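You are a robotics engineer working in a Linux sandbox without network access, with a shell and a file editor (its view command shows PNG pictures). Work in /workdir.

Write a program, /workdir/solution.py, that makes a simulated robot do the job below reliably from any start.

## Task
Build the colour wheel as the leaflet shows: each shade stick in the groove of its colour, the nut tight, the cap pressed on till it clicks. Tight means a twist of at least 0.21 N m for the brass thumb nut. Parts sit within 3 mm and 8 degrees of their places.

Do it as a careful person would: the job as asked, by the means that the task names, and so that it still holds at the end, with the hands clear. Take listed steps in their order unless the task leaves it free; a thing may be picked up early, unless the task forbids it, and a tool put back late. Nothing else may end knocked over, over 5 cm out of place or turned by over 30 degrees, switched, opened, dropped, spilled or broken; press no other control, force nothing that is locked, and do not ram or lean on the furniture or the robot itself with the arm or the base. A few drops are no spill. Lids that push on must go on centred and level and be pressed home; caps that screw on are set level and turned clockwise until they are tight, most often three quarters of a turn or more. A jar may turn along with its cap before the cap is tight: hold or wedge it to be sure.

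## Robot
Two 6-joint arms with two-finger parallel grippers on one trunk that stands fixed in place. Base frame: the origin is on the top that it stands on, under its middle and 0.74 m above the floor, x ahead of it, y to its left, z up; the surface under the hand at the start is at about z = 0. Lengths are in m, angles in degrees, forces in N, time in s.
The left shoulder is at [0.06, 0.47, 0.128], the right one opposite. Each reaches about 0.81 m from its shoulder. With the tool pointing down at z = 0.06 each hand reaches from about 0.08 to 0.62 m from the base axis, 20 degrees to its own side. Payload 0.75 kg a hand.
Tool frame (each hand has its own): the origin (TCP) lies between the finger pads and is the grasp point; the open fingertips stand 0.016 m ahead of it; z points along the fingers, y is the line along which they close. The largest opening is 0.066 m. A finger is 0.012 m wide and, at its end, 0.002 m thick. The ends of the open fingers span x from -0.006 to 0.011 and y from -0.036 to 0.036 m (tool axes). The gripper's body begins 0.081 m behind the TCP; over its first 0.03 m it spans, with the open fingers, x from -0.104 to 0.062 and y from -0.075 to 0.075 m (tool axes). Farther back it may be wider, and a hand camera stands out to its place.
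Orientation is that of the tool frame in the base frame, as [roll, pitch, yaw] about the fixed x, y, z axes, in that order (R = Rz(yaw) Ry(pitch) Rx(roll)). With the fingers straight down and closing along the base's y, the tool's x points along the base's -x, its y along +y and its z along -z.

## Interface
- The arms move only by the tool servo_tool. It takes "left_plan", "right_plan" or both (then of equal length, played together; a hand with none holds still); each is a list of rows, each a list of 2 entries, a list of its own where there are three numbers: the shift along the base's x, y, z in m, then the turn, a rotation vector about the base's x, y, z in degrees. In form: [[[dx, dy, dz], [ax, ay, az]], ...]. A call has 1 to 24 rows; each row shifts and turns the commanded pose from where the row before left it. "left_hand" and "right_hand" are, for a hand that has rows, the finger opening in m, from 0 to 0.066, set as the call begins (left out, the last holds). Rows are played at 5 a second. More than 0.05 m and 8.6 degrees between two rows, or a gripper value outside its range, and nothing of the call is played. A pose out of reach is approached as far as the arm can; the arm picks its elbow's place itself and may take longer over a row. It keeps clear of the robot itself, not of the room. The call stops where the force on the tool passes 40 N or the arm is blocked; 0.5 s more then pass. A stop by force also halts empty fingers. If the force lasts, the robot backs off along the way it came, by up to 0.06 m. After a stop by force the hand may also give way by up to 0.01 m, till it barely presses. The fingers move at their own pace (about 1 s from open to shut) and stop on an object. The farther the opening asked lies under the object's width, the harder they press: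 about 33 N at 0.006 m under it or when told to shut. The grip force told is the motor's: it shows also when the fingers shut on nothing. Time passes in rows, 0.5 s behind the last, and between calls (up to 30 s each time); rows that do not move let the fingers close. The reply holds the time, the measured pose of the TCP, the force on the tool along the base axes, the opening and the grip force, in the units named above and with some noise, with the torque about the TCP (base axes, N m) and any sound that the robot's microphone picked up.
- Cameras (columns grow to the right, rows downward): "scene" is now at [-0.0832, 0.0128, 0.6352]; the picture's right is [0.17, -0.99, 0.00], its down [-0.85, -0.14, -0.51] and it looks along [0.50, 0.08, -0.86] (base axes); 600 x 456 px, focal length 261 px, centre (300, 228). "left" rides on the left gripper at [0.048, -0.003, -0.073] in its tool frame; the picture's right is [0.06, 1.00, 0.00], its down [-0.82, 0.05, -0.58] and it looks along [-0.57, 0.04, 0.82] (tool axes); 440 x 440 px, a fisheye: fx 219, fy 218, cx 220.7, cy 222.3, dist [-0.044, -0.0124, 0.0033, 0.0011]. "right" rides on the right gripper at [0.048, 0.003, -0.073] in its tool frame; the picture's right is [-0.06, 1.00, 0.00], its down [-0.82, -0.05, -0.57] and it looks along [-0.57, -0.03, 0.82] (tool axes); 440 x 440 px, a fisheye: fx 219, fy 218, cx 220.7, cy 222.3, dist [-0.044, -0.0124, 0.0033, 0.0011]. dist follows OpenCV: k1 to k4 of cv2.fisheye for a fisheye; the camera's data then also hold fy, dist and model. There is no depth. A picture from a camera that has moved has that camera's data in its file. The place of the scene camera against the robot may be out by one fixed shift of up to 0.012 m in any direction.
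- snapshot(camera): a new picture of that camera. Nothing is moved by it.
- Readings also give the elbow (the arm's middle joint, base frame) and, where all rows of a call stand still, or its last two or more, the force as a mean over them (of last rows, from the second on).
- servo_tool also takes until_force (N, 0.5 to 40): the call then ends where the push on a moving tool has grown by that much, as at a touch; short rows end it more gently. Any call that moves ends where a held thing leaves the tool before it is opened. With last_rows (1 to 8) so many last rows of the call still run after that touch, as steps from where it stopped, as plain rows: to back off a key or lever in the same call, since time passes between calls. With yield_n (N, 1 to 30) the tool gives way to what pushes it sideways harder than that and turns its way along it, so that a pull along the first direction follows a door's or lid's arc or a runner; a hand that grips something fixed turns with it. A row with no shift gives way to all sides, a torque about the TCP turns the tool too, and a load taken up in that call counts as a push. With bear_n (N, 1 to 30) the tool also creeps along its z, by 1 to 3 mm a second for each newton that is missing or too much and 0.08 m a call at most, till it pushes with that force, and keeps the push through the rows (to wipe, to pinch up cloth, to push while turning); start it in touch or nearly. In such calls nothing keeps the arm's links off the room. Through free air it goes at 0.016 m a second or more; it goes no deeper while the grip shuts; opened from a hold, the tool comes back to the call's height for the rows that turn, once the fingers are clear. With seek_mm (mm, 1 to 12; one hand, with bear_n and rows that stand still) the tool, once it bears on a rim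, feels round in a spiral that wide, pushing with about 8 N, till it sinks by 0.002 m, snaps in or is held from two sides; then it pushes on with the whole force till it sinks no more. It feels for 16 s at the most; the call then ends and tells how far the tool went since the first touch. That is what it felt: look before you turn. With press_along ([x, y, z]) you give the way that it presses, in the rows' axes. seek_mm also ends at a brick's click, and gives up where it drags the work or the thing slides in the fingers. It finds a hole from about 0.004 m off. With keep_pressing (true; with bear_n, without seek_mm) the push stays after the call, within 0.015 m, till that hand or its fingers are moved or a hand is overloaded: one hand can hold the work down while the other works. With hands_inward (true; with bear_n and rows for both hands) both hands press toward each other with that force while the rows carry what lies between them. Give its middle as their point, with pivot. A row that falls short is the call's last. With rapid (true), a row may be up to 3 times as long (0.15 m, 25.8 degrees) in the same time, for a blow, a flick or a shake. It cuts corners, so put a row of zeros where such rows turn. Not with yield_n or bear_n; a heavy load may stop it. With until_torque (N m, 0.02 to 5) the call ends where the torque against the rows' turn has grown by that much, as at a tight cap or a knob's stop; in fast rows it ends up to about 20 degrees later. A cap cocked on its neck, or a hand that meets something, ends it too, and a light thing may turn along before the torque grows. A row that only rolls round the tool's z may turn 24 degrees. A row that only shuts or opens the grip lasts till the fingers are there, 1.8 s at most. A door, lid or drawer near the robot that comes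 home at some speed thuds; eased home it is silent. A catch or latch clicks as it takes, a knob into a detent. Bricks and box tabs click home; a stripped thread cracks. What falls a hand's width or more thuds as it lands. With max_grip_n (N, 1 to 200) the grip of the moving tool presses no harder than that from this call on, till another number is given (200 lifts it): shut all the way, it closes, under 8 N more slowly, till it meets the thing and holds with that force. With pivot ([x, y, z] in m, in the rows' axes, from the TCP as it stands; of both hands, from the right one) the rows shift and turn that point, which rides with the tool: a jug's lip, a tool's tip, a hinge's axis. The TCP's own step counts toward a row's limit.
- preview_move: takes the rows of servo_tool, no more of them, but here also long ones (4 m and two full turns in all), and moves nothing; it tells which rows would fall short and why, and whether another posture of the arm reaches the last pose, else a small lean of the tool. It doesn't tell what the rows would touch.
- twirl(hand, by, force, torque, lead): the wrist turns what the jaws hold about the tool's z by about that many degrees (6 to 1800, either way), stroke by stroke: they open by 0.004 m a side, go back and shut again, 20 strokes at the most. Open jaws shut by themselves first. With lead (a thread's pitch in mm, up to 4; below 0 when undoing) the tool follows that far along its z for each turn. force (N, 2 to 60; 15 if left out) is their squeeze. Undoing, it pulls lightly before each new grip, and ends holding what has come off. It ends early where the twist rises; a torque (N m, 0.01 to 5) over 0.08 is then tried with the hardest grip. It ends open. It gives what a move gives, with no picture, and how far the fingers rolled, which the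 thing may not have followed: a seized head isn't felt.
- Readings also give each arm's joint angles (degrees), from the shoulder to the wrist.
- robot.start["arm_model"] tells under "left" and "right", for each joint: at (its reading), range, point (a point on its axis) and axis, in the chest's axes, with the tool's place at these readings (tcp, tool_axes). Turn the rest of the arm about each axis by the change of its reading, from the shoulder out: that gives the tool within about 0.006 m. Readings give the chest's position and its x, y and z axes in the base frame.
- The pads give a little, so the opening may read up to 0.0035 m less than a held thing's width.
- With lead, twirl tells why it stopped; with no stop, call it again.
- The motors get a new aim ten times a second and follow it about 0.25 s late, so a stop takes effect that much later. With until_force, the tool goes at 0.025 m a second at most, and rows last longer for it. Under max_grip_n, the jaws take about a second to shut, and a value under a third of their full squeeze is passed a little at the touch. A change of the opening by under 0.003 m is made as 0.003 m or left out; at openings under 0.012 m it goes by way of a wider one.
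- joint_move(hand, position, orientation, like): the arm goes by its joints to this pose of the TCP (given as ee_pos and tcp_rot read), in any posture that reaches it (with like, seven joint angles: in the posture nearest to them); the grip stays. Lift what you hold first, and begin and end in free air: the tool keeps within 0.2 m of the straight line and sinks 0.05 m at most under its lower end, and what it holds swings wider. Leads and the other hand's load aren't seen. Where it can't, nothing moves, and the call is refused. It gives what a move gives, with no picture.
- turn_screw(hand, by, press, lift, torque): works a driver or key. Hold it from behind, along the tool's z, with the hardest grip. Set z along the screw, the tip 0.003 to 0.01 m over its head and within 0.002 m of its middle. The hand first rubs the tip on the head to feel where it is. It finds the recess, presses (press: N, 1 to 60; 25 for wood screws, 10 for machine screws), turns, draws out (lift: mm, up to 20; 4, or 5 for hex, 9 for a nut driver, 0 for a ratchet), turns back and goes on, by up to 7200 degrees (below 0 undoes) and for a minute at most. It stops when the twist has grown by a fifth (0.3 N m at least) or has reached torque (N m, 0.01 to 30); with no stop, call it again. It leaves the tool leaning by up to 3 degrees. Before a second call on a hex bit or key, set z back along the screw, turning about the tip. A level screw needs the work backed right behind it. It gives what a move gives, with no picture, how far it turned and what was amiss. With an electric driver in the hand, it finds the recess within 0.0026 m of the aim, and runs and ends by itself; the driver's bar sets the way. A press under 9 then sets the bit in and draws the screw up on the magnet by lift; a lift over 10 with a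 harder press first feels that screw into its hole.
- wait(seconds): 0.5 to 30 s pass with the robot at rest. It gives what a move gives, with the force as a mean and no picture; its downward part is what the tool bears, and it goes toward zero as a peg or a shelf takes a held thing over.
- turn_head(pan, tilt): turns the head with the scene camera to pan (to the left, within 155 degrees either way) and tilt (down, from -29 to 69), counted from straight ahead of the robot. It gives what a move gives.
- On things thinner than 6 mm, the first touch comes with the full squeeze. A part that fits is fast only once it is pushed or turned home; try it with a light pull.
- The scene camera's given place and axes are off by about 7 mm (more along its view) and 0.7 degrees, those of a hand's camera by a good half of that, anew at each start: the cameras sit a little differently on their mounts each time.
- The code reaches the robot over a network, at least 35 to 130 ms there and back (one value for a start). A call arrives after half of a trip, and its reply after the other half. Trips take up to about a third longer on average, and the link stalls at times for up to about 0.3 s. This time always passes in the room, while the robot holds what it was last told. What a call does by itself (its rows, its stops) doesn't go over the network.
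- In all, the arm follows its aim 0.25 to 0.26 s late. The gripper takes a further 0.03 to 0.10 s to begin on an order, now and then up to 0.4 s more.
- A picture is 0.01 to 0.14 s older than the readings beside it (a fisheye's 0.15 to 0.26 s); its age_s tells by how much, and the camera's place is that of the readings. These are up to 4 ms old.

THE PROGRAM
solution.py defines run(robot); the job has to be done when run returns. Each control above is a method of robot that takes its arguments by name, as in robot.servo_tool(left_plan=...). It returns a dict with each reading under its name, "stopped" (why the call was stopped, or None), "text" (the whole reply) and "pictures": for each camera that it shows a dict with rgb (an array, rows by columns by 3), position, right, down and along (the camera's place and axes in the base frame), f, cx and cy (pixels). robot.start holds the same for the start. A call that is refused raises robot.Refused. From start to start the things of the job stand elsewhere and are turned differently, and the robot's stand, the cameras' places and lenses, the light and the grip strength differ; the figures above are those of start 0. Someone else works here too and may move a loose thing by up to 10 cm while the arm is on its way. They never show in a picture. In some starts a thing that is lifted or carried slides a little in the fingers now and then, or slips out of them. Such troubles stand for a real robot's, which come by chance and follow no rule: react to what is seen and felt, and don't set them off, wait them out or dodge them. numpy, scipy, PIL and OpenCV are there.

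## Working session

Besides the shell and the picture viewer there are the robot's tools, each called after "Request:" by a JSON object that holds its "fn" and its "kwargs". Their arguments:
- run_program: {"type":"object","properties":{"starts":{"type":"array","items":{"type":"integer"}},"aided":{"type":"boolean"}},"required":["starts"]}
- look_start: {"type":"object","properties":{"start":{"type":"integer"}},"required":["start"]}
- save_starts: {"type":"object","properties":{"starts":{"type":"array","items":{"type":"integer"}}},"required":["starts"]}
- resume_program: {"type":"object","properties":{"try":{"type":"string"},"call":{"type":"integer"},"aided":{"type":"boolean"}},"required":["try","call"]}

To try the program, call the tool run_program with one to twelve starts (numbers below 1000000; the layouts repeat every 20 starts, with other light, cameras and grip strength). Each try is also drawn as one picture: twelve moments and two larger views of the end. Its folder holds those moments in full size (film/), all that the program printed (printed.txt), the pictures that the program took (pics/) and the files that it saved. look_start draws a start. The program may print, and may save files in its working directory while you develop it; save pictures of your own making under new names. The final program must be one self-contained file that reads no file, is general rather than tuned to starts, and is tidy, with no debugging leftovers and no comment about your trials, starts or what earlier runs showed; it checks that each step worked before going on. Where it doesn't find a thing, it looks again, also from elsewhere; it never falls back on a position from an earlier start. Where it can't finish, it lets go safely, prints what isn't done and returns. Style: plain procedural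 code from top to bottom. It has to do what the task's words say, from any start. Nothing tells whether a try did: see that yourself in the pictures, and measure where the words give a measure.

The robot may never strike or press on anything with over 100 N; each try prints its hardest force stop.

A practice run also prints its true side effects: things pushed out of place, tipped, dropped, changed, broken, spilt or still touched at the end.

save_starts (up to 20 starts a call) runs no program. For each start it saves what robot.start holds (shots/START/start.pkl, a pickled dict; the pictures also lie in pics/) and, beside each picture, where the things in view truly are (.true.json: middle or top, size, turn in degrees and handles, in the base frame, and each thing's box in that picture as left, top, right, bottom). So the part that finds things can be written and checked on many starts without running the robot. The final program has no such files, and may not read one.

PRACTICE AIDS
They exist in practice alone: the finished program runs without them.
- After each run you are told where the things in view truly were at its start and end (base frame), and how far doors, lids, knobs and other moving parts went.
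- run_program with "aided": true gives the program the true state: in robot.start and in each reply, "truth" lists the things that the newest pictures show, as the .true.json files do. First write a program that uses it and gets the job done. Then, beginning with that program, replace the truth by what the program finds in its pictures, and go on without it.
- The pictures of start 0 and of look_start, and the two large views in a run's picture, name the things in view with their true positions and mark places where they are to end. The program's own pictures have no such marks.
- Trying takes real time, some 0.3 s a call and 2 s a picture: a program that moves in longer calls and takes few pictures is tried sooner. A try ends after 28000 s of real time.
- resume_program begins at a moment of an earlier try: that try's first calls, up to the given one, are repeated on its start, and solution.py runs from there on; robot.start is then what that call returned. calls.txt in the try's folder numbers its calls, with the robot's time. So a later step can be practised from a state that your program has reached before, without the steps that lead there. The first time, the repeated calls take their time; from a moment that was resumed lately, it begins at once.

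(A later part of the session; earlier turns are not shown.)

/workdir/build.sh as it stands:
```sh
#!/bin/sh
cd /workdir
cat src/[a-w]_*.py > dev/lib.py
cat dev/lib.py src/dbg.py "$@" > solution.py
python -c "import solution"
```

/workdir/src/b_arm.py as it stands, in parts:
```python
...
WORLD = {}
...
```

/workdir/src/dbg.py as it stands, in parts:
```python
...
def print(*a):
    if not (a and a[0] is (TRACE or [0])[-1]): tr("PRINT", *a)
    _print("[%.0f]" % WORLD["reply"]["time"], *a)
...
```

```bash
cd /workdir && cat src/l_search.py src/m_nut.py src/n_main.py src/dbg.py
```

```text
# ---------------------------------------------------------------- searching

# Places on the mat, from its middle, that the hands look down on when the head does not see a part.
SURVEY = ((0, 0.17), (0, -0.17), (-0.13, 0.08), (-0.13, -0.08), (0.1, 0.1), (0.1, -0.1), (-0.05, 0.31), (-0.05, -0.31))
# A line of sight of the hand's camera, in the tool frame, that passes clear of the fingers.
SIGHT = unit([-0.2, 0, 1])


def look_down(point, nearest, slant=0, used=()):
    """A picture of a point from above or at a slant, from no nearer than this, by the hand that gets there most easily.
    It shuns lines of sight that pass close by something, and camera places that were used before."""
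    points, views = obstacles(), []
    screens = points[(points[:, 2] > point[2] + 0.02) & (np.linalg.norm((points - point)[:, :2], axis=1) > 0.012)] - point
    for hand in HANDS:
        for turn in np.arange(-150, 151, 30) * DEG:
            for lean in (-10, 0, 15, 30):
                axes = tool_axes(bearing(point - ARMS[hand]["shoulder"]) + turn, lean * DEG)
                hidden = max(0, 0.025 - np.linalg.norm(np.cross(screens, axes @ SIGHT), axis=1).min())
                for distance in np.arange(nearest, 0.29, 0.03):
                    eye = point - distance * axes @ SIGHT
                    view = frame(axes, eye - axes @ ARMS[hand]["mount"][:3, 3])
                    q = posture(hand, shifted(view, UP * 0.02), 3 * DEG)
                    if q is not None and clearance(view, hand_boxes(0.066), points) > 0.018:
                        cost = abs(turn) / 2 + 30 * distance + abs(lean - slant) / 20 + max(0, 1.1 - q[2]) * 3 + 200 * hidden
                        views.append((cost + 3 * any(np.linalg.norm(eye - other) < 0.07 for other in used) + doubt(), hand, view))
                        break
    if not views:
        raise NoWay("no hand gets a view")
    _, hand, view = min(views, key=lambda entry: entry[0])
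    travel(hand, view, 0.066)
    return look(hand)


def guesses(picture, name):
    """The poses on the table or the wheel at which a picture may show a part, the likeliest first."""
    if name in SHAPES:
        found = [entry for on_wheel in (False, True) for entry in spot_round(picture, name, on_wheel) if entry[0] > 0.15 + 0.2 * on_wheel]
    else:
        found = [(score, pose) for height in (MAT_TOP + STICK_THICK, RACK_TOP, WHEEL_TOP + 0.004)
                 for score, pose in spot_sticks(picture, [name], height, np.arange(0, 360, 12) * DEG)[name]
                 if score > 0.35 and not taken(name, pose) and not off_limits(apply(pose, [[0, 0, 0], NAIL])).any()]
    return [pose for _, pose in sorted(found, key=lambda entry: -entry[0])][:6]


def eyes_on(name, guess, tried):
    """The camera places from which a guess has already been looked at."""
    return [eye for at, eye in tried if np.linalg.norm(handle(name, guess) - at) < 0.012]


def inspect(name, guess, tried):
    """Looks closely at a place where a part may be, and notes its pose if it is there."""
    try:
        # Only a slanting view shows whether the nut's collar points up.
        picture = look_down(apply(guess, outline(name).mean(0)), 0.13, 30 * (name == "nut"), eyes_on(name, guess, tried))
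    except NoWay:
        return False
    tried.append((handle(name, guess), picture["pose"][:3, 3]))
    if name in COLOURS:
        poses = (see_stick(picture, name, pose, 30 if pose is guess else 8) for pose in [guess] + guesses(picture, name))
        pose = next((pose for pose in poses if pose is not None and shows_colour(picture, pose, name) and not taken(name, pose)), None)
    else:
        pose, share = see_round_anyhow(picture, name, guess)
        middle = apply(pose, outline(name).mean(0))
        if share < 0.55 or not shows_paint(picture, pose, name) or masked(picture, name, middle, 0.006, 0) or behind_wheel(picture, middle):
            pose = None
    if pose is not None:
        WORLD["places"][name] = flattened(pose)
    return pose is not None


def locate(name):
    """Finds a part where it last was, or else by the head's camera, or else by the hands' cameras over the wheel and the table."""
    tried = []
    if name in WORLD["places"] and inspect(name, WORLD["places"][name], tried):
        return
    WORLD["places"].pop(name, None)
    for spot in [None, WORLD["wheel"][:3, 3]] + [apply(WORLD["mat"], [x, y, 0]) for x, y in SURVEY]:
        picture = look_over() if spot is None else look_down(spot, 0.23 - spot[2])
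        fresh = [pose for rank, pose in enumerate(guesses(picture, name)) if len(eyes_on(name, pose, tried)) < (1 if rank else 3)]
        if any(inspect(name, guess, tried) for guess in fresh[:3]):
            return
    raise Trouble("the %s is not to be found" % title(name))


# ---------------------------------------------------------------- the nut and the cap

TIGHT = 0.21
WRIST_FRICTION = 0.06
STROKE = 300 * DEG


def clicked():
    """Whether anything has clicked since the last part was picked up."""
    return any("snap" in sound or "click" in sound for sound in WORLD["heard"])


def bear_down(hand, force, give):
    """Aims ever further below what the tool touches until it pushes with this force, has sunk this far or something clicks."""
    start, height = ARMS[hand]["aim"], hand_pose(hand)[2, 3]
    for depth in np.arange(0.008, force / 500 + 0.005, 0.004):
        play(hand, [shifted(start, -UP * depth)], rest=2)
        if reading(hand, "force")[2] > force or hand_pose(hand)[2, 3] < height - give or clicked():
            break


def over_post(hand, height):
    """The tool's axes that run most nearly along the post with the TCP this high over the wheel."""
    top, tilt = apply(WORLD["wheel"], UP * height), rotation(np.cross(UP, WORLD["wheel"][:3, 2]))
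    for lean in np.arange(0, 25, 0.5) * DEG:
        axes = tilt @ tool_axes(bearing(top - ARMS[hand]["shoulder"]), lean)
        q = posture(hand, frame(axes, top))
        if q is not None and q[2] > 28 * DEG:
            return axes
    raise Trouble("the post is out of reach")


def twist(hand):
    """The torque that the wrist exerts clockwise about the tool, its own friction included."""
    return -reading(hand, "wrist_torque") @ forward(hand, ARMS[hand]["q"])[0][:3, 2]


def twist_home(hand):
    """Turns the seated nut on in small steps till it is amply tight or the fingers slip past its corners.
    Returns the greatest twist that it took, less the wrist's own friction."""
    greatest = 0
    for _ in range(25):
        play(hand, [ARMS[hand]["aim"] @ frame(turn_z(3 * DEG))], rest=2)
        if reading(hand, "gripper_width") < WIDTHS["nut"] - 0.004:
            break
        greatest = max(greatest, twist(hand) - WRIST_FRICTION)
        if greatest > 1.6 * TIGHT or (greatest > TIGHT and twist(hand) < greatest / 2):
            break
    return greatest


def tighten_nut():
    """Screws the nut down stroke by stroke, bearing on it so that the stand cannot turn along."""
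    hand = nearer_hand("nut")
    arm, twists, seated = ARMS[hand], [], False

    def grip(wheel, rise):
        axes = over_post(hand, POST_HEIGHT + 0.012) @ turn_z(-STROKE / 2)
        return frame(axes, apply(wheel @ seat("nut"), UP * (rise + 0.0105)) - 0.0105 * axes[:, 2])

    above = grip(WORLD["wheel"], LOOSE["nut"])
    travel(hand, raised(hand, above, above[2, 3] + 0.02), OPENINGS["nut"])
    for _ in range(18):
        picture = look(hand)
        aside, rise = misplacement(picture, "nut")[:2]
        if aside > 0.003:
            raise Trouble("the nut is not on the post")
        if twists and rise < 0.0025 and max(twists) > TIGHT * (1.35 if len(twists) < 3 else 1):
            move(hand, raised(hand, above, above[2, 3] + 0.02), 0.01)
            print("The nut took a twist of %.2f N m." % max(twists))
            return
        goal = grip(look_at_wheel(picture), rise)
        step(hand, goal)
        if np.linalg.norm(gap(goal, hand_pose(hand))[:2]) > 0.0015:
            settle(hand, goal, 0.001)
        relax(hand)
        set_fingers(hand, 0.0, max_grip_n=200)
        bear_down(hand, 13, 0.003)
        start = arm["q"][5]
        if seated:
            twists.append(twist_home(hand))
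            seated = twists[-1] > 0.1
        else:
            seated = bool(play(hand, [arm["aim"] @ frame(turn_z(STROKE * k / 3)) for k in (1, 2, 3)], until_torque=0.15)["stopped"])
        relax(hand)
        set_fingers(hand, OPENINGS["nut"])
        back = (start - arm["q"][5]) * (arm["axes"][5] @ arm["tcp"][:3, 2])
        play(hand, [arm["aim"] @ frame(turn_z(back * k / 3)) for k in (1, 2, 3)], rest=2)
    raise Trouble("the nut does not get tight")


def press_cap(hand=None):
    """Presses the cap home with the hand that holds it, or else from above with shut fingers."""
    if hand:
        set_fingers(hand, 0.0, max_grip_n=200)
        relax(hand)
        bear_down(hand, 30, 0.008)
        relax(hand)
        leave(hand)
    if not clicked():
        top = seat("cap")[2, 3] + LOOSE["cap"] + height_of("cap")
        hand = nearer_hand("cap")
        axes = over_post(hand, top + 0.03)
        travel(hand, frame(axes, apply(WORLD["wheel"], UP * (top + 0.012)) - axes @ TIP), OPENINGS["cap"])
        goal = frame(axes, apply(look_at_wheel(look(hand)), UP * (top + 0.002)) - axes @ TIP)
        set_fingers(hand, 0.0)
        settle(hand, goal)
        relax(hand)
        bear_down(hand, 32, 0.012)
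        relax(hand)
        move(hand, shifted(goal, UP * 0.01), 0.01)
        set_fingers(hand, OPENINGS["cap"])
        if not (clicked() and in_place(look(hand), "cap")):
            raise Trouble("the cap does not click")


# ---------------------------------------------------------------- the job

def free_hand(hand):
    """Rids a hand of its load without letting it fall, and lifts it clear."""
    arm = ARMS[hand]
    relax(hand)
    if arm["load"] and reading(hand, "gripper_width") < 0.006:
        arm.update(load=None, held=np.eye(4))
    if arm["load"]:
        foot = (inverse(WORLD["wheel"]) @ hand_pose(hand) @ arm["held"])[:3, 3]
        if arm["load"] in SHAPES and np.hypot(*foot[:2]) < 0.004 and foot[2] < POST_HEIGHT - 0.003:
            let_go(hand)
        else:
            set_down(hand)
    elif reading(hand, "grip_force") > 3:
        set_fingers(hand, min(reading(hand, "gripper_width") + 0.016, 0.066))
        move(hand, raised(hand, hand_pose(hand), hand_pose(hand)[2, 3] + 0.025), 0.01)


def view_place(name):
    """A close picture of a part's place on the wheel, once the head has seen where the wheel stands."""
    rough, score = spot_wheel(look_over())
    if score > 0.5 and np.linalg.norm(gap(rough, WORLD["wheel"]) * np.repeat([1, 0.08], 3)) > 0.015:
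        WORLD["wheel"] = rough
    return look_down(apply(WORLD["wheel"] @ seat(name), outline(name).mean(0)), 0.13, 15 * (name in SHAPES))


def build(name, doubted=False):
    """Brings a part to its place and makes it fast there; after any trouble it looks again and starts anew."""
    for attempt in range(8):
        try:
            hand, WORLD["attempt"] = None, attempt
            if attempt or doubted:
                for each in HANDS:
                    free_hand(each)
            if not ((attempt or doubted) and in_place(view_place(name), name)):
                if attempt or name in SHAPES or name not in WORLD["places"]:
                    locate(name)
                hand, hold = pick(name)
                (seat_stick if name in COLOURS else put_on_post)(hand, hold)
            WORLD["places"].pop(name, None)
            if name == "nut":
                WORLD["built"].append(name)
                tighten_nut()
            if name == "cap":
                press_cap(hand)
            WORLD["places"].pop(name, None)
            WORLD["built"] += [name] * (name not in WORLD["built"])
            return
        except (Trouble, np.linalg.LinAlgError) as trouble:
            WORLD["built"] = [other for other in WORLD["built"] if other != name]
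            print("Trouble with the %s: %s." % (title(name), trouble))
    raise Trouble("the %s could not be put in its place" % title(name))


def stray_sticks():
    """The sticks that neither a view of the whole wheel nor a closer one shows in their grooves; they no longer count as built."""
    picture = look_down(WORLD["wheel"][:3, 3], 0.16)
    strays = [colour for colour in COLOURS if not (in_place(picture, colour) or in_place(view_place(colour), colour))]
    WORLD["built"] = [name for name in WORLD["built"] if name not in strays]
    return strays


def run(robot):
    set_up(robot)
    try:
        get_ready()
        for colour in COLOURS:
            build(colour)
        for colour in stray_sticks():
            build(colour, True)
        for name in SHAPES:
            build(name)
        if stray_sticks():
            raise Trouble("not all sticks are seen in their grooves under the cover")
        print("The wheel is built: the sticks lie in their grooves, the nut is tight and the cap has clicked.")
    except (Trouble, np.linalg.LinAlgError) as trouble:
        print("Stopped: %s. Not done: %s." % (trouble, ", ".join(title(name) for name in PARTS if name not in WORLD["built"])))
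    for hand in HANDS:
        try:
            free_hand(hand)
            park(hand)
        except Trouble as trouble:
            print("The %s hand is not clear: %s." % (hand, trouble))

# ---------------------------------------------------------------- debugging
import pickle, time, traceback
np.set_printoptions(precision=2, suppress=True, linewidth=220)
LOG = []; TRACE = []
def mm(T): return (T[:3, 3] * 1e3).round(1)
def eul(T): return Rotation.from_matrix(T[:3, :3]).as_euler("xyz", True).round(1)
def ps(T): return "None" if T is None else "%s %s" % (mm(T), eul(T))
def tr(*a): TRACE.append("[%.0f] " % WORLD["reply"]["time"] + " ".join(map(str, a)))
def say(*a): tr(*a); print(TRACE[-1])
def er(h, goal):
    e = gap(goal, hand_pose(h)); return "err %s %s F %s" % ((e[:3] * 1e3).round(1), (e[3:] / DEG).round(1), reading(h, "force"))
def extra(r):
    return [l for l in r["text"].split("\n") if not l.startswith(("left_", "right_", "chest", "head pan", "time:", "stops so far", "left joints allow", "right joints allow"))]
def snap(): return pickle.dumps(({k: v for k, v in WORLD.items() if k not in ("robot", "reply")}, ARMS))
def restore(robot, blob):
    w, a = pickle.loads(blob); WORLD.clear(); WORLD.update(heard=[], shift=w.get("scene shift"), attempt=0, dice=np.random.RandomState(0)); WORLD.update(w, robot=robot, reply=robot.start); ARMS.update(a)
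def wrap_fn(name, after):
    f = globals()[name]
    def g(*a, **k):
        r = f(*a, **k); after(r, *a, **k); return r
    globals()[name] = g
CALLS = [0]
def _looked(p, camera):
    CALLS[0] += 1
    if 0: tr("   camgap", (gap(camera_pose(p) @ inverse(ARMS[camera]["told_mount"]), forward(camera, p["q"])[0]) * np.repeat([1e3, 1 / DEG], 3)).round(1))
    LOG.append(dict(pic={k: v for k, v in p.items() if k != "image"}, camera=camera, time=WORLD["reply"]["time"], state=snap(), call=CALLS[0])); tr("look", len(LOG) - 1, camera, "call", CALLS[0])
def _noted(r, _):
    CALLS[0] += 1
    if extra(r) or r["stopped"]: tr("   !", r["stopped"], extra(r))
wrap_fn("look", _looked); wrap_fn("note", _noted)
STEPS = []; _step = step
def step(h, g):
    q0 = ARMS[h]["q"].copy(); goal = line(h, q0, g)[-1]; r = _step(h, g); tr("   step", er(h, g))
    STEPS.append((h, q0, goal, solve(h, ARMS[h]["aim"], goal), ARMS[h]["q"].copy())); return r
wrap_fn("travel", lambda r, h, g, *a: tr("  travel", h, ps(g), er(h, g)))
wrap_fn("set_fingers", lambda r, h, o, **k: tr("   fingers", o, r, reading(h, "grip_force")))
wrap_fn("see_stick", lambda r, p, c, T, reach: tr("   see", c, None if r is None else ps(inverse(T) @ r), "at", ps(r)))
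wrap_fn("measure_wheel", lambda r, p, *a: tr("   wheel", ps(inverse(WORLD["wheel"]) @ p["pose"] @ r[0]), r[2]))
wrap_fn("look_at_load", lambda r, h, *a: tr("   held", ps(ARMS[h]["held"]), "in seat", ps(inverse(WORLD["wheel"] @ seat(ARMS[h]["load"])) @ hand_pose(h) @ ARMS[h]["held"])))
wrap_fn("plan", lambda r, c, *a: tr("PLAN", c, round(r[0], 1), round(r[1], 1), r[2], ps(r[3])))
_see = see
def see(p, n, T, reach, loose=False):
    r = _see(p, n, T, reach, loose)
    if n in SHAPES: tr("   see", n, None if r is None else ps(inverse(T) @ r), "at", ps(r), "share %.2f" % SHARE[0])
    return r
SHARE = [0]
wrap_fn("see_round", lambda r, *a: SHARE.__setitem__(0, r[1]))
wrap_fn("see_round_anyhow", lambda r, p, n, T: tr("   anyhow", n, ps(r[0]), round(r[1], 2), shows_paint(p, r[0], n)))
wrap_fn("calibrate", lambda r: tr("   calib cost %.1f" % r.cost, ps(WORLD["wheel"])))
_route = route
def route(*a):
    r = _route(*a)
    if r is None: pickle.dump((snap(), a), open("route.pkl", "wb")); tr("   NO ROUTE")
    return r
def save():
    pickle.dump(dict(log=LOG, state=snap(), steps=STEPS), open("log.pkl", "wb")); open("trace.txt", "w").write("\n".join(TRACE) + "\n")
def truths(*words):
    r = WORLD["robot"].snapshot(camera="scene"); CALLS[0] += 1
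    for t in r.get("truth") or []:
        if any(w in t["name"] for w in words): say("   T", t["name"], t.get("centre"), t.get("foot_top_z"), "yaw", t.get("yaw"), "tilt", t.get("tilt"))
def mark(tag):
    pickle.dump(snap(), open("mark_%s.pkl" % tag, "wb")); say("MARK", tag, "call", CALLS[0])
def resume(robot, run, tag, call):
    import glob
    restore(robot, pickle.load(open(glob.glob("/workdir/runs/%s/mark_%s.pkl" % (run, tag))[0], "rb"))); CALLS[0] = call
    note(robot.wait(seconds=0.5))
def nut_view(hand, z):
    p = look(hand); wheel = look_at_wheel(p); T, sh = see_round(p, "nut", wheel @ frame(None, UP * z), 14, 0.006, 0.005)
    say("  nut", mm(inverse(wheel) @ T), round(sh, 2), "wheel", ps(wheel)); return wheel, (inverse(wheel) @ T)[2, 3]

wrap_fn("misplacement", lambda r, p, n: tr("   misplaced", n, r * [1e3, 1e3, 1 / DEG, 1 / DEG]))
wrap_fn("bear_down", lambda r, h, f, g: tr("   bear", f, reading(h, "force"), "depth %.0f" % (1e3 * (forward(h, ARMS[h]["q"] + lag(h, ARMS[h]["q"], 0))[0] - ARMS[h]["aim"])[2, 3])))
wrap_fn("twist", lambda r, h: tr("     torque %.3f q5 %.1f" % (r, ARMS[h]["q"][5] / DEG), reading(h, "gripper_width"), reading(h, "force")))
wrap_fn("play", lambda r, h, *a, **k: "until_torque" in k and twist(h))
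wrap_fn("twist_home", lambda r, h: tr("   twist %.3f" % r))
wrap_fn("build", lambda r, n, *a: (tr("BUILT", n, "call", CALLS[0]), pickle.dump(snap(), open("mark_%s.pkl" % n, "wb"))))
wrap_fn("get_ready", lambda r: (tr("READY call", CALLS[0], ps(WORLD["wheel"]), len(WORLD["places"])), pickle.dump(snap(), open("mark_ready.pkl", "wb"))))
wrap_fn("inspect", lambda r, n, g, t: tr("  INSPECT", n, ps(g), r))
_print = print
def print(*a):
    if not (a and a[0] is (TRACE or [0])[-1]): tr("PRINT", *a)
    _print("[%.0f]" % WORLD["reply"]["time"], *a)
_run = run
def run(robot):
    try: _run(robot)
    except Exception: traceback.print_exc()
    tr("END"); save()
def resume_look(robot, run, index):
    e = pickle.load(open("/workdir/runs/%s/log.pkl" % run, "rb"))["log"][index]
    restore(robot, e["state"]); CALLS[0] = e["call"]; note(robot.wait(seconds=0.5))
def hand_truths(hand, *words):
    r = WORLD["robot"].snapshot(camera=hand); CALLS[0] += 1
    say("   T", [(t["name"], t.get("centre"), t.get("yaw"), t.get("tilt")) for t in r.get("truth") or [] if any(w in t["name"] for w in words)])
```

```bash
cd /workdir && python3 - <<'E'
p='src/n_main.py'
s=open(p).read()
s=s.replace('''        except (Trouble, np.linalg.LinAlgError) as trouble:
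            WORLD["built"]''','''        except (Trouble, np.linalg.LinAlgError, WORLD["robot"].Refused) as trouble:
            WORLD["built"]''')
s=s.replace('''    except (Trouble, np.linalg.LinAlgError) as trouble:
        print("Stopped''','''    except (Trouble, np.linalg.LinAlgError, robot.Refused) as trouble:
        print("Stopped''')
s=s.replace('''        except Trouble as trouble:
            print("The %s hand''','''        except (Trouble, np.linalg.LinAlgError, robot.Refused) as trouble:
            print("The %s hand''')
open(p,'w').write(s)
E
diff backup/src_065/n_main.py src/n_main.py; ./build.sh
```

```text
52c52
<         except (Trouble, np.linalg.LinAlgError) as trouble:
---
>         except (Trouble, np.linalg.LinAlgError, WORLD["robot"].Refused) as trouble:
79c79
<     except (Trouble, np.linalg.LinAlgError) as trouble:
---
>     except (Trouble, np.linalg.LinAlgError, robot.Refused) as trouble:
85c85
<         except Trouble as trouble:
---
>         except (Trouble, np.linalg.LinAlgError, robot.Refused) as trouble:
```

Request:
{"fn": "run_program", "kwargs": {"starts": [600,601,602,605,606,608,609,611,612,617]}}

```text
start 600: the program ran to its end; ended at 1086 s after 776 calls; force stops 0; side effects: none; picture: runs/066_start600/film.png
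truly, at the start (base frame, m): wheel stand middle [0.319, 0.002, 0.071], turned -91.0 degrees; red shade stick middle [0.347, 0.253, 0.019], turned 89.0 degrees; orange shade stick middle [0.379, -0.227, 0.019], turned -91.0 degrees; yellow shade stick middle [0.215, 0.256, 0.019], turned 89.0 degrees; green shade stick middle [0.247, -0.224, 0.019], turned -91.0 degrees; teal shade stick middle [0.435, 0.251, 0.019], turned 89.0 degrees; blue shade stick middle [0.291, -0.225, 0.019], turned -91.0 degrees; purple shade stick middle [0.259, 0.255, 0.019], turned 89.0 degrees; pink shade stick middle [0.423, -0.228, 0.019], turned -91.0 degrees; brown shade stick middle [0.203, -0.223, 0.019], turned -91.0 degrees; black shade stick middle [0.391, 0.252, 0.019], turned 89.0 degrees; grey shade stick middle [0.335, -0.226, 0.019], turned -91.0 degrees; white shade stick middle [0.303, 0.254, 0.019], turned 89.0 degrees; black wheel cover middle [0.392, 0.147, 0.019], turned -91.0 degrees; pink grip sleeve middle [0.446, -0.154, 0.026], turned 139.0 degrees; wide washer middle [0.316, -0.136, 0.017], turned -91.0 degrees
truly, at the end (base frame, m): wheel stand middle [0.32, 0.001, 0.071], turned -93.0 degrees; red shade stick middle [0.386, -0.003, 0.048], turned -3.0 degrees; orange shade stick middle [0.375, -0.036, 0.048], turned -33.0 degrees; yellow shade stick middle [0.349, -0.058, 0.048], turned -64.0 degrees; green shade stick middle [0.315, -0.065, 0.048], turned -93.0 degrees; teal shade stick middle [0.283, -0.054, 0.048], turned -123.0 degrees; blue shade stick middle [0.26, -0.029, 0.048], turned -153.0 degrees; purple shade stick middle [0.253, 0.006, 0.048], turned 177.0 degrees; pink shade stick middle [0.265, 0.038, 0.048], turned 147.0 degrees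; brown shade stick middle [0.29, 0.061, 0.048], turned 117.0 degrees; black shade stick middle [0.324, 0.067, 0.048], turned 87.0 degrees; grey shade stick middle [0.357, 0.057, 0.048], turned 56.0 degrees; white shade stick middle [0.379, 0.031, 0.048], turned 27.0 degrees; black wheel cover middle [0.32, 0.001, 0.059], turned -7.0 degrees; pink grip sleeve middle [0.32, 0.001, 0.088], turned 162.0 degrees; wide washer middle [0.319, 0.001, 0.107], turned -37.0 degrees
[1020] The nut took a twist of 0.34 N m.
[1078] The wheel is built: the sticks lie in their grooves, the nut is tight and the cap has clicked.

start 601: the program ran to its end; ended at 1129 s after 804 calls; force stops 0; side effects: none; picture: runs/066_start601/film.png
truly, at the start (base frame, m): wheel stand middle [0.365, -0.002, 0.071], turned -90.0 degrees; red shade stick middle [0.387, 0.25, 0.019], turned 90.0 degrees; orange shade stick middle [0.431, -0.23, 0.019], turned -90.0 degrees; yellow shade stick middle [0.255, 0.25, 0.019], turned 90.0 degrees; green shade stick middle [0.299, -0.23, 0.019], turned -90.0 degrees; teal shade stick middle [0.475, 0.25, 0.019], turned 90.0 degrees; blue shade stick middle [0.343, -0.23, 0.019], turned -90.0 degrees; purple shade stick middle [0.299, 0.25, 0.019], turned 90.0 degrees; pink shade stick middle [0.475, -0.23, 0.019], turned -90.0 degrees; brown shade stick middle [0.255, -0.23, 0.019], turned -90.0 degrees; black shade stick middle [0.431, 0.25, 0.019], turned 90.0 degrees; grey shade stick middle [0.387, -0.23, 0.019], turned -90.0 degrees; white shade stick middle [0.343, 0.25, 0.019], turned 90.0 degrees; black wheel cover middle [0.435, 0.145, 0.019], turned -90.0 degrees; pink grip sleeve middle [0.494, -0.089, 0.026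], turned -123.0 degrees; wide washer middle [0.365, -0.14, 0.017], turned -90.0 degrees
truly, at the end (base frame, m): wheel stand middle [0.365, -0.003, 0.071], turned -91.0 degrees; red shade stick middle [0.431, -0.004, 0.048], turned -1.0 degrees; orange shade stick middle [0.422, -0.037, 0.048], turned -31.0 degrees; yellow shade stick middle [0.397, -0.061, 0.048], turned -61.0 degrees; green shade stick middle [0.364, -0.069, 0.048], turned -91.0 degrees; teal shade stick middle [0.331, -0.059, 0.048], turned -121.0 degrees; blue shade stick middle [0.307, -0.035, 0.048], turned -151.0 degrees; purple shade stick middle [0.298, -0.002, 0.048], turned 179.0 degrees; pink shade stick middle [0.308, 0.031, 0.048], turned 149.0 degrees; brown shade stick middle [0.333, 0.056, 0.048], turned 118.0 degrees; black shade stick middle [0.366, 0.064, 0.048], turned 89.0 degrees; grey shade stick middle [0.399, 0.055, 0.048], turned 59.0 degrees; white shade stick middle [0.423, 0.03, 0.048], turned 30.0 degrees; black wheel cover middle [0.365, -0.003, 0.059], turned -122.0 degrees; pink grip sleeve middle [0.365, -0.002, 0.088], turned -123.0 degrees; wide washer middle [0.365, -0.003, 0.107], turned -32.0 degrees
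[195] Trouble with the yellow stick: the yellow stick is not where it was.
[1063] The nut took a twist of 0.34 N m.
[1119] The wheel is built: the sticks lie in their grooves, the nut is tight and the cap has clicked.

start 602: the program ran to its end; ended at 341 s after 151 calls; force stops 0; side effects: none; picture: runs/066_start602/film.png
truly, at the start (base frame, m): wheel stand middle [0.365, -0.002, 0.071], turned -90.0 degrees; red shade stick middle [0.387, 0.25, 0.019], turned 90.0 degrees; orange shade stick middle [0.431, -0.23, 0.019], turned -90.0 degrees; yellow shade stick middle [0.255, 0.25, 0.019], turned 90.0 degrees; green shade stick middle [0.299, -0.23, 0.019], turned -90.0 degrees; teal shade stick middle [0.475, 0.25, 0.019], turned 90.0 degrees; blue shade stick middle [0.343, -0.23, 0.019], turned -90.0 degrees; purple shade stick middle [0.299, 0.25, 0.019], turned 90.0 degrees; pink shade stick middle [0.475, -0.23, 0.019], turned -90.0 degrees; brown shade stick middle [0.255, -0.23, 0.019], turned -90.0 degrees; black shade stick middle [0.431, 0.25, 0.019], turned 90.0 degrees; grey shade stick middle [0.387, -0.23, 0.019], turned -90.0 degrees; white shade stick middle [0.343, 0.25, 0.019], turned 90.0 degrees; black wheel cover middle [0.435, 0.145, 0.019], turned -90.0 degrees; pink grip sleeve middle [0.489, -0.051, 0.026], turned -26.0 degrees; wide washer middle [0.365, -0.14, 0.017], turned -90.0 degrees
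truly, at the end (base frame, m): wheel stand middle [0.365, -0.002, 0.071], turned -90.0 degrees; red shade stick middle [0.433, -0.004, 0.05], turned -1.0 degrees; orange shade stick middle [0.431, -0.23, 0.019], turned -90.0 degrees; yellow shade stick middle [0.255, 0.249, 0.019], turned 90.0 degrees; green shade stick middle [0.299, -0.23, 0.019], turned -90.0 degrees; teal shade stick middle [0.475, 0.249, 0.019], turned 90.0 degrees; blue shade stick middle [0.343, -0.23, 0.019], turned -90.0 degrees; purple shade stick middle [0.299, 0.249, 0.019], turned 90.0 degrees; pink shade stick middle [0.475, -0.23, 0.019], turned -90.0 degrees; brown shade stick middle [0.255, -0.23, 0.019], turned -90.0 degrees; black shade stick middle [0.431, 0.249, 0.019], turned 90.0 degrees; grey shade stick middle [0.387, -0.23, 0.019], turned -90.0 degrees; white shade stick middle [0.343, 0.249, 0.019], turned 90.0 degrees; black wheel cover middle [0.435, 0.145, 0.019], turned -90.0 degrees; pink grip sleeve middle [0.489, -0.051, 0.026], turned -26.0 degrees; wide washer middle [0.365, -0.14, 0.017], turned -90.0 degrees
[158] Trouble with the red stick: the red stick is not seen in its place.
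[173] Trouble with the red stick: no hand reaches the red stick.
[206] Trouble with the red stick: no hand reaches the red stick.
[234] Trouble with the red stick: no hand reaches the red stick.
[260] Trouble with the red stick: no hand reaches the red stick.
[282] Trouble with the red stick: no hand reaches the red stick.
[309] Trouble with the red stick: no hand reaches the red stick.
[328] Trouble with the red stick: no hand reaches the red stick.
[328] Stopped: the red stick could not be put in its place. Not done: red stick, orange stick, yellow stick, green stick, teal stick, blue stick, purple stick, pink stick, brown stick, black stick, grey stick, white stick, cover, sleeve, washer, nut, cap.

start 605: the program ran to its end; ended at 1159 s after 841 calls; force stops 0; side effects: none; picture: runs/066_start605/film.png
truly, at the start (base frame, m): wheel stand middle [0.365, -0.052, 0.071], turned -90.0 degrees; red shade stick middle [0.387, 0.2, 0.019], turned 90.0 degrees; orange shade stick middle [0.431, -0.279, 0.019], turned -90.0 degrees; yellow shade stick middle [0.255, 0.2, 0.019], turned 90.0 degrees; green shade stick middle [0.299, -0.279, 0.019], turned -90.0 degrees; teal shade stick middle [0.475, 0.2, 0.019], turned 90.0 degrees; blue shade stick middle [0.343, -0.279, 0.019], turned -90.0 degrees; purple shade stick middle [0.299, 0.2, 0.019], turned 90.0 degrees; pink shade stick middle [0.475, -0.279, 0.019], turned -90.0 degrees; brown shade stick middle [0.255, -0.279, 0.019], turned -90.0 degrees; black shade stick middle [0.431, 0.2, 0.019], turned 90.0 degrees; grey shade stick middle [0.387, -0.279, 0.019], turned -90.0 degrees; white shade stick middle [0.343, 0.2, 0.019], turned 90.0 degrees; black wheel cover middle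 [0.435, 0.095, 0.019], turned -90.0 degrees; pink grip sleeve middle [0.426, -0.165, 0.026], turned 88.0 degrees; wide washer middle [0.365, -0.19, 0.017], turned -90.0 degrees
truly, at the end (base frame, m): wheel stand middle [0.362, -0.047, 0.071], turned -97.0 degrees; red shade stick middle [0.429, -0.055, 0.048], turned -7.0 degrees; orange shade stick middle [0.415, -0.087, 0.048], turned -37.0 degrees; yellow shade stick middle [0.388, -0.108, 0.048], turned -67.0 degrees; green shade stick middle [0.354, -0.113, 0.048], turned -96.0 degrees; teal shade stick middle [0.323, -0.1, 0.048], turned -126.0 degrees; blue shade stick middle [0.301, -0.073, 0.048], turned -157.0 degrees; purple shade stick middle [0.296, -0.039, 0.048], turned 174.0 degrees; pink shade stick middle [0.309, -0.007, 0.048], turned 143.0 degrees; brown shade stick middle [0.336, 0.014, 0.048], turned 113.0 degrees; black shade stick middle [0.37, 0.02, 0.048], turned 83.0 degrees; grey shade stick middle [0.402, 0.006, 0.048], turned 53.0 degrees; white shade stick middle [0.424, -0.021, 0.048], turned 21.0 degrees; black wheel cover middle [0.363, -0.047, 0.059], turned -13.0 degrees; pink grip sleeve middle [0.362, -0.047, 0.088], turned -150.0 degrees; wide washer middle [0.362, -0.047, 0.107], turned -39.0 degrees
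[1098] The nut took a twist of 0.34 N m.
[1153] The wheel is built: the sticks lie in their grooves, the nut is tight and the cap has clicked.

start 606: the program ran to its end; ended at 1273 s after 850 calls; force stops 0; side effects: none; picture: runs/066_start606/film.png
truly, at the start (base frame, m): wheel stand middle [0.265, -0.052, 0.071], turned -90.0 degrees; red shade stick middle [0.287, 0.2, 0.019], turned 90.0 degrees; orange shade stick middle [0.331, -0.28, 0.019], turned -90.0 degrees; yellow shade stick middle [0.155, 0.2, 0.019], turned 90.0 degrees; green shade stick middle [0.199, -0.28, 0.019], turned -90.0 degrees; teal shade stick middle [0.375, 0.2, 0.019], turned 90.0 degrees; blue shade stick middle [0.243, -0.28, 0.019], turned -90.0 degrees; purple shade stick middle [0.199, 0.2, 0.019], turned 90.0 degrees; pink shade stick middle [0.375, -0.28, 0.019], turned -90.0 degrees; brown shade stick middle [0.155, -0.28, 0.019], turned -90.0 degrees; black shade stick middle [0.331, 0.2, 0.019], turned 90.0 degrees; grey shade stick middle [0.287, -0.28, 0.019], turned -90.0 degrees; white shade stick middle [0.243, 0.2, 0.019], turned 90.0 degrees; black wheel cover middle [0.335, 0.095, 0.019], turned -90.0 degrees; pink grip sleeve middle [0.421, -0.163, 0.018], turned -38.0 degrees; wide washer middle [0.265, -0.19, 0.017], turned -90.0 degrees
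truly, at the end (base frame, m): wheel stand middle [0.266, -0.052, 0.071], turned -90.0 degrees; red shade stick middle [0.332, -0.053, 0.048], turned 0.0 degrees; orange shade stick middle [0.323, -0.086, 0.048], turned -30.0 degrees; yellow shade stick middle [0.298, -0.11, 0.048], turned -60.0 degrees; green shade stick middle [0.265, -0.118, 0.048], turned -89.0 degrees; teal shade stick middle [0.232, -0.109, 0.048], turned -119.0 degrees; blue shade stick middle [0.207, -0.084, 0.048], turned -150.0 degrees; purple shade stick middle [0.199, -0.051, 0.048], turned 180.0 degrees; pink shade stick middle [0.209, -0.018, 0.048], turned 150.0 degrees; brown shade stick middle [0.233, 0.006, 0.048], turned 119.0 degrees; black shade stick middle [0.266, 0.015, 0.048], turned 89.0 degrees; grey shade stick middle [0.299, 0.005, 0.048], turned 60.0 degrees; white shade stick middle [0.323, -0.019, 0.048], turned 30.0 degrees; black wheel cover middle [0.266, -0.052, 0.059], turned 88.0 degrees; pink grip sleeve middle [0.266, -0.052, 0.088], turned 43.0 degrees; wide washer middle [0.266, -0.051, 0.107], turned -32.0 degrees
[691] Trouble with the sleeve: no hand can bring the sleeve to its place.
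[1159] The nut took a twist of 0.36 N m.
[1265] The wheel is built: the sticks lie in their grooves, the nut is tight and the cap has clicked.

start 608: the program ran to its end; ended at 1141 s after 826 calls; force stops 0; side effects: none; picture: runs/066_start608/film.png
truly, at the start (base frame, m): wheel stand middle [0.315, -0.002, 0.071], turned -90.0 degrees; red shade stick middle [0.337, 0.25, 0.019], turned 90.0 degrees; orange shade stick middle [0.381, -0.229, 0.019], turned -90.0 degrees; yellow shade stick middle [0.205, 0.25, 0.019], turned 90.0 degrees; green shade stick middle [0.249, -0.229, 0.019], turned -90.0 degrees; teal shade stick middle [0.425, 0.25, 0.019], turned 90.0 degrees; blue shade stick middle [0.293, -0.229, 0.019], turned -90.0 degrees; purple shade stick middle [0.249, 0.25, 0.019], turned 90.0 degrees; pink shade stick middle [0.425, -0.229, 0.019], turned -90.0 degrees; brown shade stick middle [0.205, -0.229, 0.019], turned -90.0 degrees; black shade stick middle [0.381, 0.25, 0.019], turned 90.0 degrees; grey shade stick middle [0.337, -0.229, 0.019], turned -90.0 degrees; white shade stick middle [0.293, 0.25, 0.019], turned 90.0 degrees; black wheel cover middle [0.385, 0.145, 0.019], turned -90.0 degrees; pink grip sleeve middle [0.449, -0.029, 0.026], turned -91.0 degrees; wide washer middle [0.315, -0.14, 0.017], turned -90.0 degrees
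truly, at the end (base frame, m): wheel stand middle [0.315, -0.001, 0.071], turned -90.0 degrees; red shade stick middle [0.381, -0.001, 0.048], turned 1.0 degrees; orange shade stick middle [0.373, -0.035, 0.048], turned -30.0 degrees; yellow shade stick middle [0.348, -0.059, 0.048], turned -60.0 degrees; green shade stick middle [0.315, -0.067, 0.048], turned -88.0 degrees; teal shade stick middle [0.281, -0.059, 0.048], turned -120.0 degrees; blue shade stick middle [0.257, -0.035, 0.048], turned -150.0 degrees; purple shade stick middle [0.249, -0.002, 0.048], turned -180.0 degrees; pink shade stick middle [0.258, 0.031, 0.048], turned 150.0 degrees; brown shade stick middle [0.282, 0.056, 0.048], turned 120.0 degrees; black shade stick middle [0.315, 0.065, 0.048], turned 90.0 degrees; grey shade stick middle [0.348, 0.056, 0.048], turned 60.0 degrees; white shade stick middle [0.373, 0.032, 0.048], turned 30.0 degrees; black wheel cover middle [0.315, -0.002, 0.06], turned -154.0 degrees; pink grip sleeve middle [0.315, -0.001, 0.088], turned -96.0 degrees; wide washer middle [0.315, -0.002, 0.107], turned -31.0 degrees
[624] Trouble with the cover: stopped in row 8 (left hand): the held thing left the tool.
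[1049] The nut took a twist of 0.27 N m.
[1136] The wheel is built: the sticks lie in their grooves, the nut is tight and the cap has clicked.

start 609: the program ran to its end; ended at 1145 s after 798 calls; force stops 0; side effects: none; picture: runs/066_start609/film.png
truly, at the start (base frame, m): wheel stand middle [0.365, -0.052, 0.071], turned -90.0 degrees; red shade stick middle [0.387, 0.2, 0.019], turned 90.0 degrees; orange shade stick middle [0.431, -0.28, 0.019], turned -90.0 degrees; yellow shade stick middle [0.255, 0.2, 0.019], turned 90.0 degrees; green shade stick middle [0.299, -0.28, 0.019], turned -90.0 degrees; teal shade stick middle [0.475, 0.2, 0.019], turned 90.0 degrees; blue shade stick middle [0.343, -0.28, 0.019], turned -90.0 degrees; purple shade stick middle [0.299, 0.2, 0.019], turned 90.0 degrees; pink shade stick middle [0.475, -0.28, 0.019], turned -90.0 degrees; brown shade stick middle [0.255, -0.28, 0.019], turned -90.0 degrees; black shade stick middle [0.431, 0.2, 0.019], turned 90.0 degrees; grey shade stick middle [0.387, -0.28, 0.019], turned -90.0 degrees; white shade stick middle [0.343, 0.2, 0.019], turned 90.0 degrees; black wheel cover middle [0.435, 0.095, 0.019], turned -90.0 degrees; pink grip sleeve middle [0.503, -0.164, 0.026], turned 37.0 degrees; wide washer middle [0.365, -0.19, 0.017], turned -90.0 degrees
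truly, at the end (base frame, m): wheel stand middle [0.366, -0.051, 0.071], turned -91.0 degrees; red shade stick middle [0.433, -0.052, 0.048], turned -1.0 degrees; orange shade stick middle [0.423, -0.086, 0.048], turned -31.0 degrees; yellow shade stick middle [0.398, -0.11, 0.048], turned -61.0 degrees; green shade stick middle [0.365, -0.117, 0.048], turned -90.0 degrees; teal shade stick middle [0.331, -0.108, 0.048], turned -121.0 degrees; blue shade stick middle [0.307, -0.083, 0.048], turned -151.0 degrees; purple shade stick middle [0.299, -0.05, 0.048], turned 179.0 degrees; pink shade stick middle [0.309, -0.017, 0.048], turned 149.0 degrees; brown shade stick middle [0.333, 0.007, 0.048], turned 119.0 degrees; black shade stick middle [0.367, 0.016, 0.048], turned 89.0 degrees; grey shade stick middle [0.4, 0.006, 0.048], turned 59.0 degrees; white shade stick middle [0.424, -0.019, 0.048], turned 29.0 degrees; black wheel cover middle [0.366, -0.051, 0.059], turned -93.0 degrees; pink grip sleeve middle [0.365, -0.051, 0.088], turned 8.0 degrees; wide washer middle [0.366, -0.051, 0.107], turned -33.0 degrees
[1064] The nut took a twist of 0.33 N m.
[1136] The wheel is built: the sticks lie in their grooves, the nut is tight and the cap has clicked.

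start 611: the program ran to its end; ended at 1151 s after 747 calls; force stops 0; side effects: none; picture: runs/066_start611/film.png
truly, at the start (base frame, m): wheel stand middle [0.178, -0.008, 0.07], turned 13.0 degrees; red shade stick middle [0.337, 0.25, 0.019], turned 90.0 degrees; orange shade stick middle [0.381, -0.23, 0.019], turned -90.0 degrees; yellow shade stick middle [0.205, 0.25, 0.019], turned 90.0 degrees; green shade stick middle [0.249, -0.23, 0.019], turned -90.0 degrees; teal shade stick middle [0.425, 0.25, 0.019], turned 90.0 degrees; blue shade stick middle [0.293, -0.23, 0.019], turned -90.0 degrees; purple shade stick middle [0.249, 0.25, 0.019], turned 90.0 degrees; pink shade stick middle [0.425, -0.23, 0.019], turned -90.0 degrees; brown shade stick middle [0.205, -0.23, 0.019], turned -90.0 degrees; black shade stick middle [0.381, 0.25, 0.019], turned 90.0 degrees; grey shade stick middle [0.337, -0.23, 0.019], turned -90.0 degrees; white shade stick middle [0.293, 0.25, 0.019], turned 90.0 degrees; black wheel cover middle [0.385, 0.145, 0.019], turned -90.0 degrees; pink grip sleeve middle [0.402, -0.025, 0.026], turned 142.0 degrees; wide washer middle [0.315, -0.14, 0.017], turned -90.0 degrees
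truly, at the end (base frame, m): wheel stand middle [0.168, -0.004, 0.069], turned 6.0 degrees; red shade stick middle [0.164, 0.063, 0.045], turned 97.0 degrees; orange shade stick middle [0.197, 0.057, 0.05], turned 67.0 degrees; yellow shade stick middle [0.224, 0.036, 0.053], turned 38.0 degrees; green shade stick middle [0.236, 0.003, 0.055], turned 6.0 degrees; teal shade stick middle [0.231, -0.031, 0.054], turned -24.0 degrees; blue shade stick middle [0.209, -0.057, 0.051], turned -55.0 degrees; purple shade stick middle [0.178, -0.069, 0.047], turned -84.0 degrees; pink shade stick middle [0.144, -0.065, 0.042], turned -114.0 degrees; brown shade stick middle [0.117, -0.043, 0.039], turned -143.0 degrees; black shade stick middle [0.105, -0.011, 0.037], turned -174.0 degrees; grey shade stick middle [0.111, 0.023, 0.038], turned 156.0 degrees; white shade stick middle [0.132, 0.05, 0.041], turned 127.0 degrees; black wheel cover middle [0.169, -0.004, 0.057], turned -56.0 degrees; pink grip sleeve middle [0.165, -0.004, 0.086], turned 144.0 degrees; wide washer middle [0.163, -0.004, 0.104], turned -57.0 degrees
[1090] The nut took a twist of 0.33 N m.
[1143] The wheel is built: the sticks lie in their grooves, the nut is tight and the cap has clicked.

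start 612: the program ran to its end; ended at 1089 s after 795 calls; force stops 0; side effects: none; picture: runs/066_start612/film.png
truly, at the start (base frame, m): wheel stand middle [0.37, 0.007, 0.071], turned -90.0 degrees; red shade stick middle [0.392, 0.258, 0.019], turned 90.0 degrees; orange shade stick middle [0.436, -0.221, 0.019], turned -90.0 degrees; yellow shade stick middle [0.26, 0.258, 0.019], turned 90.0 degrees; green shade stick middle [0.304, -0.221, 0.019], turned -90.0 degrees; teal shade stick middle [0.48, 0.258, 0.019], turned 90.0 degrees; blue shade stick middle [0.348, -0.221, 0.019], turned -90.0 degrees; purple shade stick middle [0.304, 0.258, 0.019], turned 90.0 degrees; pink shade stick middle [0.48, -0.221, 0.019], turned -90.0 degrees; brown shade stick middle [0.26, -0.221, 0.019], turned -90.0 degrees; black shade stick middle [0.436, 0.258, 0.019], turned 90.0 degrees; grey shade stick middle [0.392, -0.221, 0.019], turned -90.0 degrees; white shade stick middle [0.348, 0.258, 0.019], turned 90.0 degrees; black wheel cover middle [0.44, 0.154, 0.019], turned -90.0 degrees; pink grip sleeve middle [0.501, -0.026, 0.026], turned -149.0 degrees; wide washer middle [0.37, -0.131, 0.017], turned -90.0 degrees
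truly, at the end (base frame, m): wheel stand middle [0.37, 0.006, 0.071], turned -91.0 degrees; red shade stick middle [0.437, 0.005, 0.048], turned -1.0 degrees; orange shade stick middle [0.427, -0.028, 0.048], turned -31.0 degrees; yellow shade stick middle [0.403, -0.051, 0.048], turned -60.0 degrees; green shade stick middle [0.37, -0.06, 0.048], turned -89.0 degrees; teal shade stick middle [0.336, -0.051, 0.048], turned -122.0 degrees; blue shade stick middle [0.313, -0.026, 0.048], turned -150.0 degrees; purple shade stick middle [0.304, 0.007, 0.048], turned 179.0 degrees; pink shade stick middle [0.313, 0.04, 0.048], turned 149.0 degrees; brown shade stick middle [0.337, 0.064, 0.048], turned 120.0 degrees; black shade stick middle [0.371, 0.072, 0.048], turned 89.0 degrees; grey shade stick middle [0.404, 0.063, 0.048], turned 60.0 degrees; white shade stick middle [0.428, 0.039, 0.048], turned 29.0 degrees; black wheel cover middle [0.37, 0.006, 0.06], turned -91.0 degrees; pink grip sleeve middle [0.37, 0.006, 0.088], turned -153.0 degrees; wide washer middle [0.37, 0.006, 0.107], turned -22.0 degrees
[1024] The nut took a twist of 0.34 N m.
[1082] The wheel is built: the sticks lie in their grooves, the nut is tight and the cap has clicked.

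start 617: the program ran to its end; ended at 1093 s after 743 calls; force stops 0; side effects: none; picture: runs/066_start617/film.png
truly, at the start (base frame, m): wheel stand middle [0.317, 0.002, 0.071], turned -89.0 degrees; red shade stick middle [0.337, 0.254, 0.019], turned 91.0 degrees; orange shade stick middle [0.386, -0.225, 0.019], turned -89.0 degrees; yellow shade stick middle [0.205, 0.252, 0.019], turned 91.0 degrees; green shade stick middle [0.254, -0.226, 0.019], turned -89.0 degrees; teal shade stick middle [0.425, 0.255, 0.019], turned 91.0 degrees; blue shade stick middle [0.298, -0.226, 0.019], turned -89.0 degrees; purple shade stick middle [0.249, 0.253, 0.019], turned 91.0 degrees; pink shade stick middle [0.43, -0.224, 0.019], turned -89.0 degrees; brown shade stick middle [0.21, -0.227, 0.019], turned -89.0 degrees; black shade stick middle [0.381, 0.254, 0.019], turned 91.0 degrees; grey shade stick middle [0.342, -0.225, 0.019], turned -89.0 degrees; white shade stick middle [0.293, 0.253, 0.019], turned 91.0 degrees; black wheel cover middle [0.386, 0.15, 0.019], turned -89.0 degrees; pink grip sleeve middle [0.425, -0.043, 0.026], turned -97.0 degrees; wide washer middle [0.319, -0.136, 0.017], turned -89.0 degrees
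truly, at the end (base frame, m): wheel stand middle [0.318, 0.002, 0.071], turned -89.0 degrees; red shade stick middle [0.384, 0.003, 0.048], turned 1.0 degrees; orange shade stick middle [0.376, -0.031, 0.048], turned -30.0 degrees; yellow shade stick middle [0.351, -0.056, 0.048], turned -60.0 degrees; green shade stick middle [0.318, -0.064, 0.048], turned -90.0 degrees; teal shade stick middle [0.285, -0.056, 0.048], turned -120.0 degrees; blue shade stick middle [0.261, -0.033, 0.048], turned -149.0 degrees; purple shade stick middle [0.251, 0.001, 0.048], turned -179.0 degrees; pink shade stick middle [0.26, 0.034, 0.048], turned 151.0 degrees; brown shade stick middle [0.284, 0.059, 0.048], turned 122.0 degrees; black shade stick middle [0.317, 0.068, 0.048], turned 91.0 degrees; grey shade stick middle [0.35, 0.06, 0.048], turned 61.0 degrees; white shade stick middle [0.375, 0.036, 0.048], turned 31.0 degrees; black wheel cover middle [0.318, 0.002, 0.06], turned 122.0 degrees; pink grip sleeve middle [0.318, 0.002, 0.088], turned -51.0 degrees; wide washer middle [0.318, 0.001, 0.107], turned -28.0 degrees
[1019] The nut took a twist of 0.41 N m.
[1086] The wheel is built: the sticks lie in their grooves, the nut is tight and the cap has clicked.
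```

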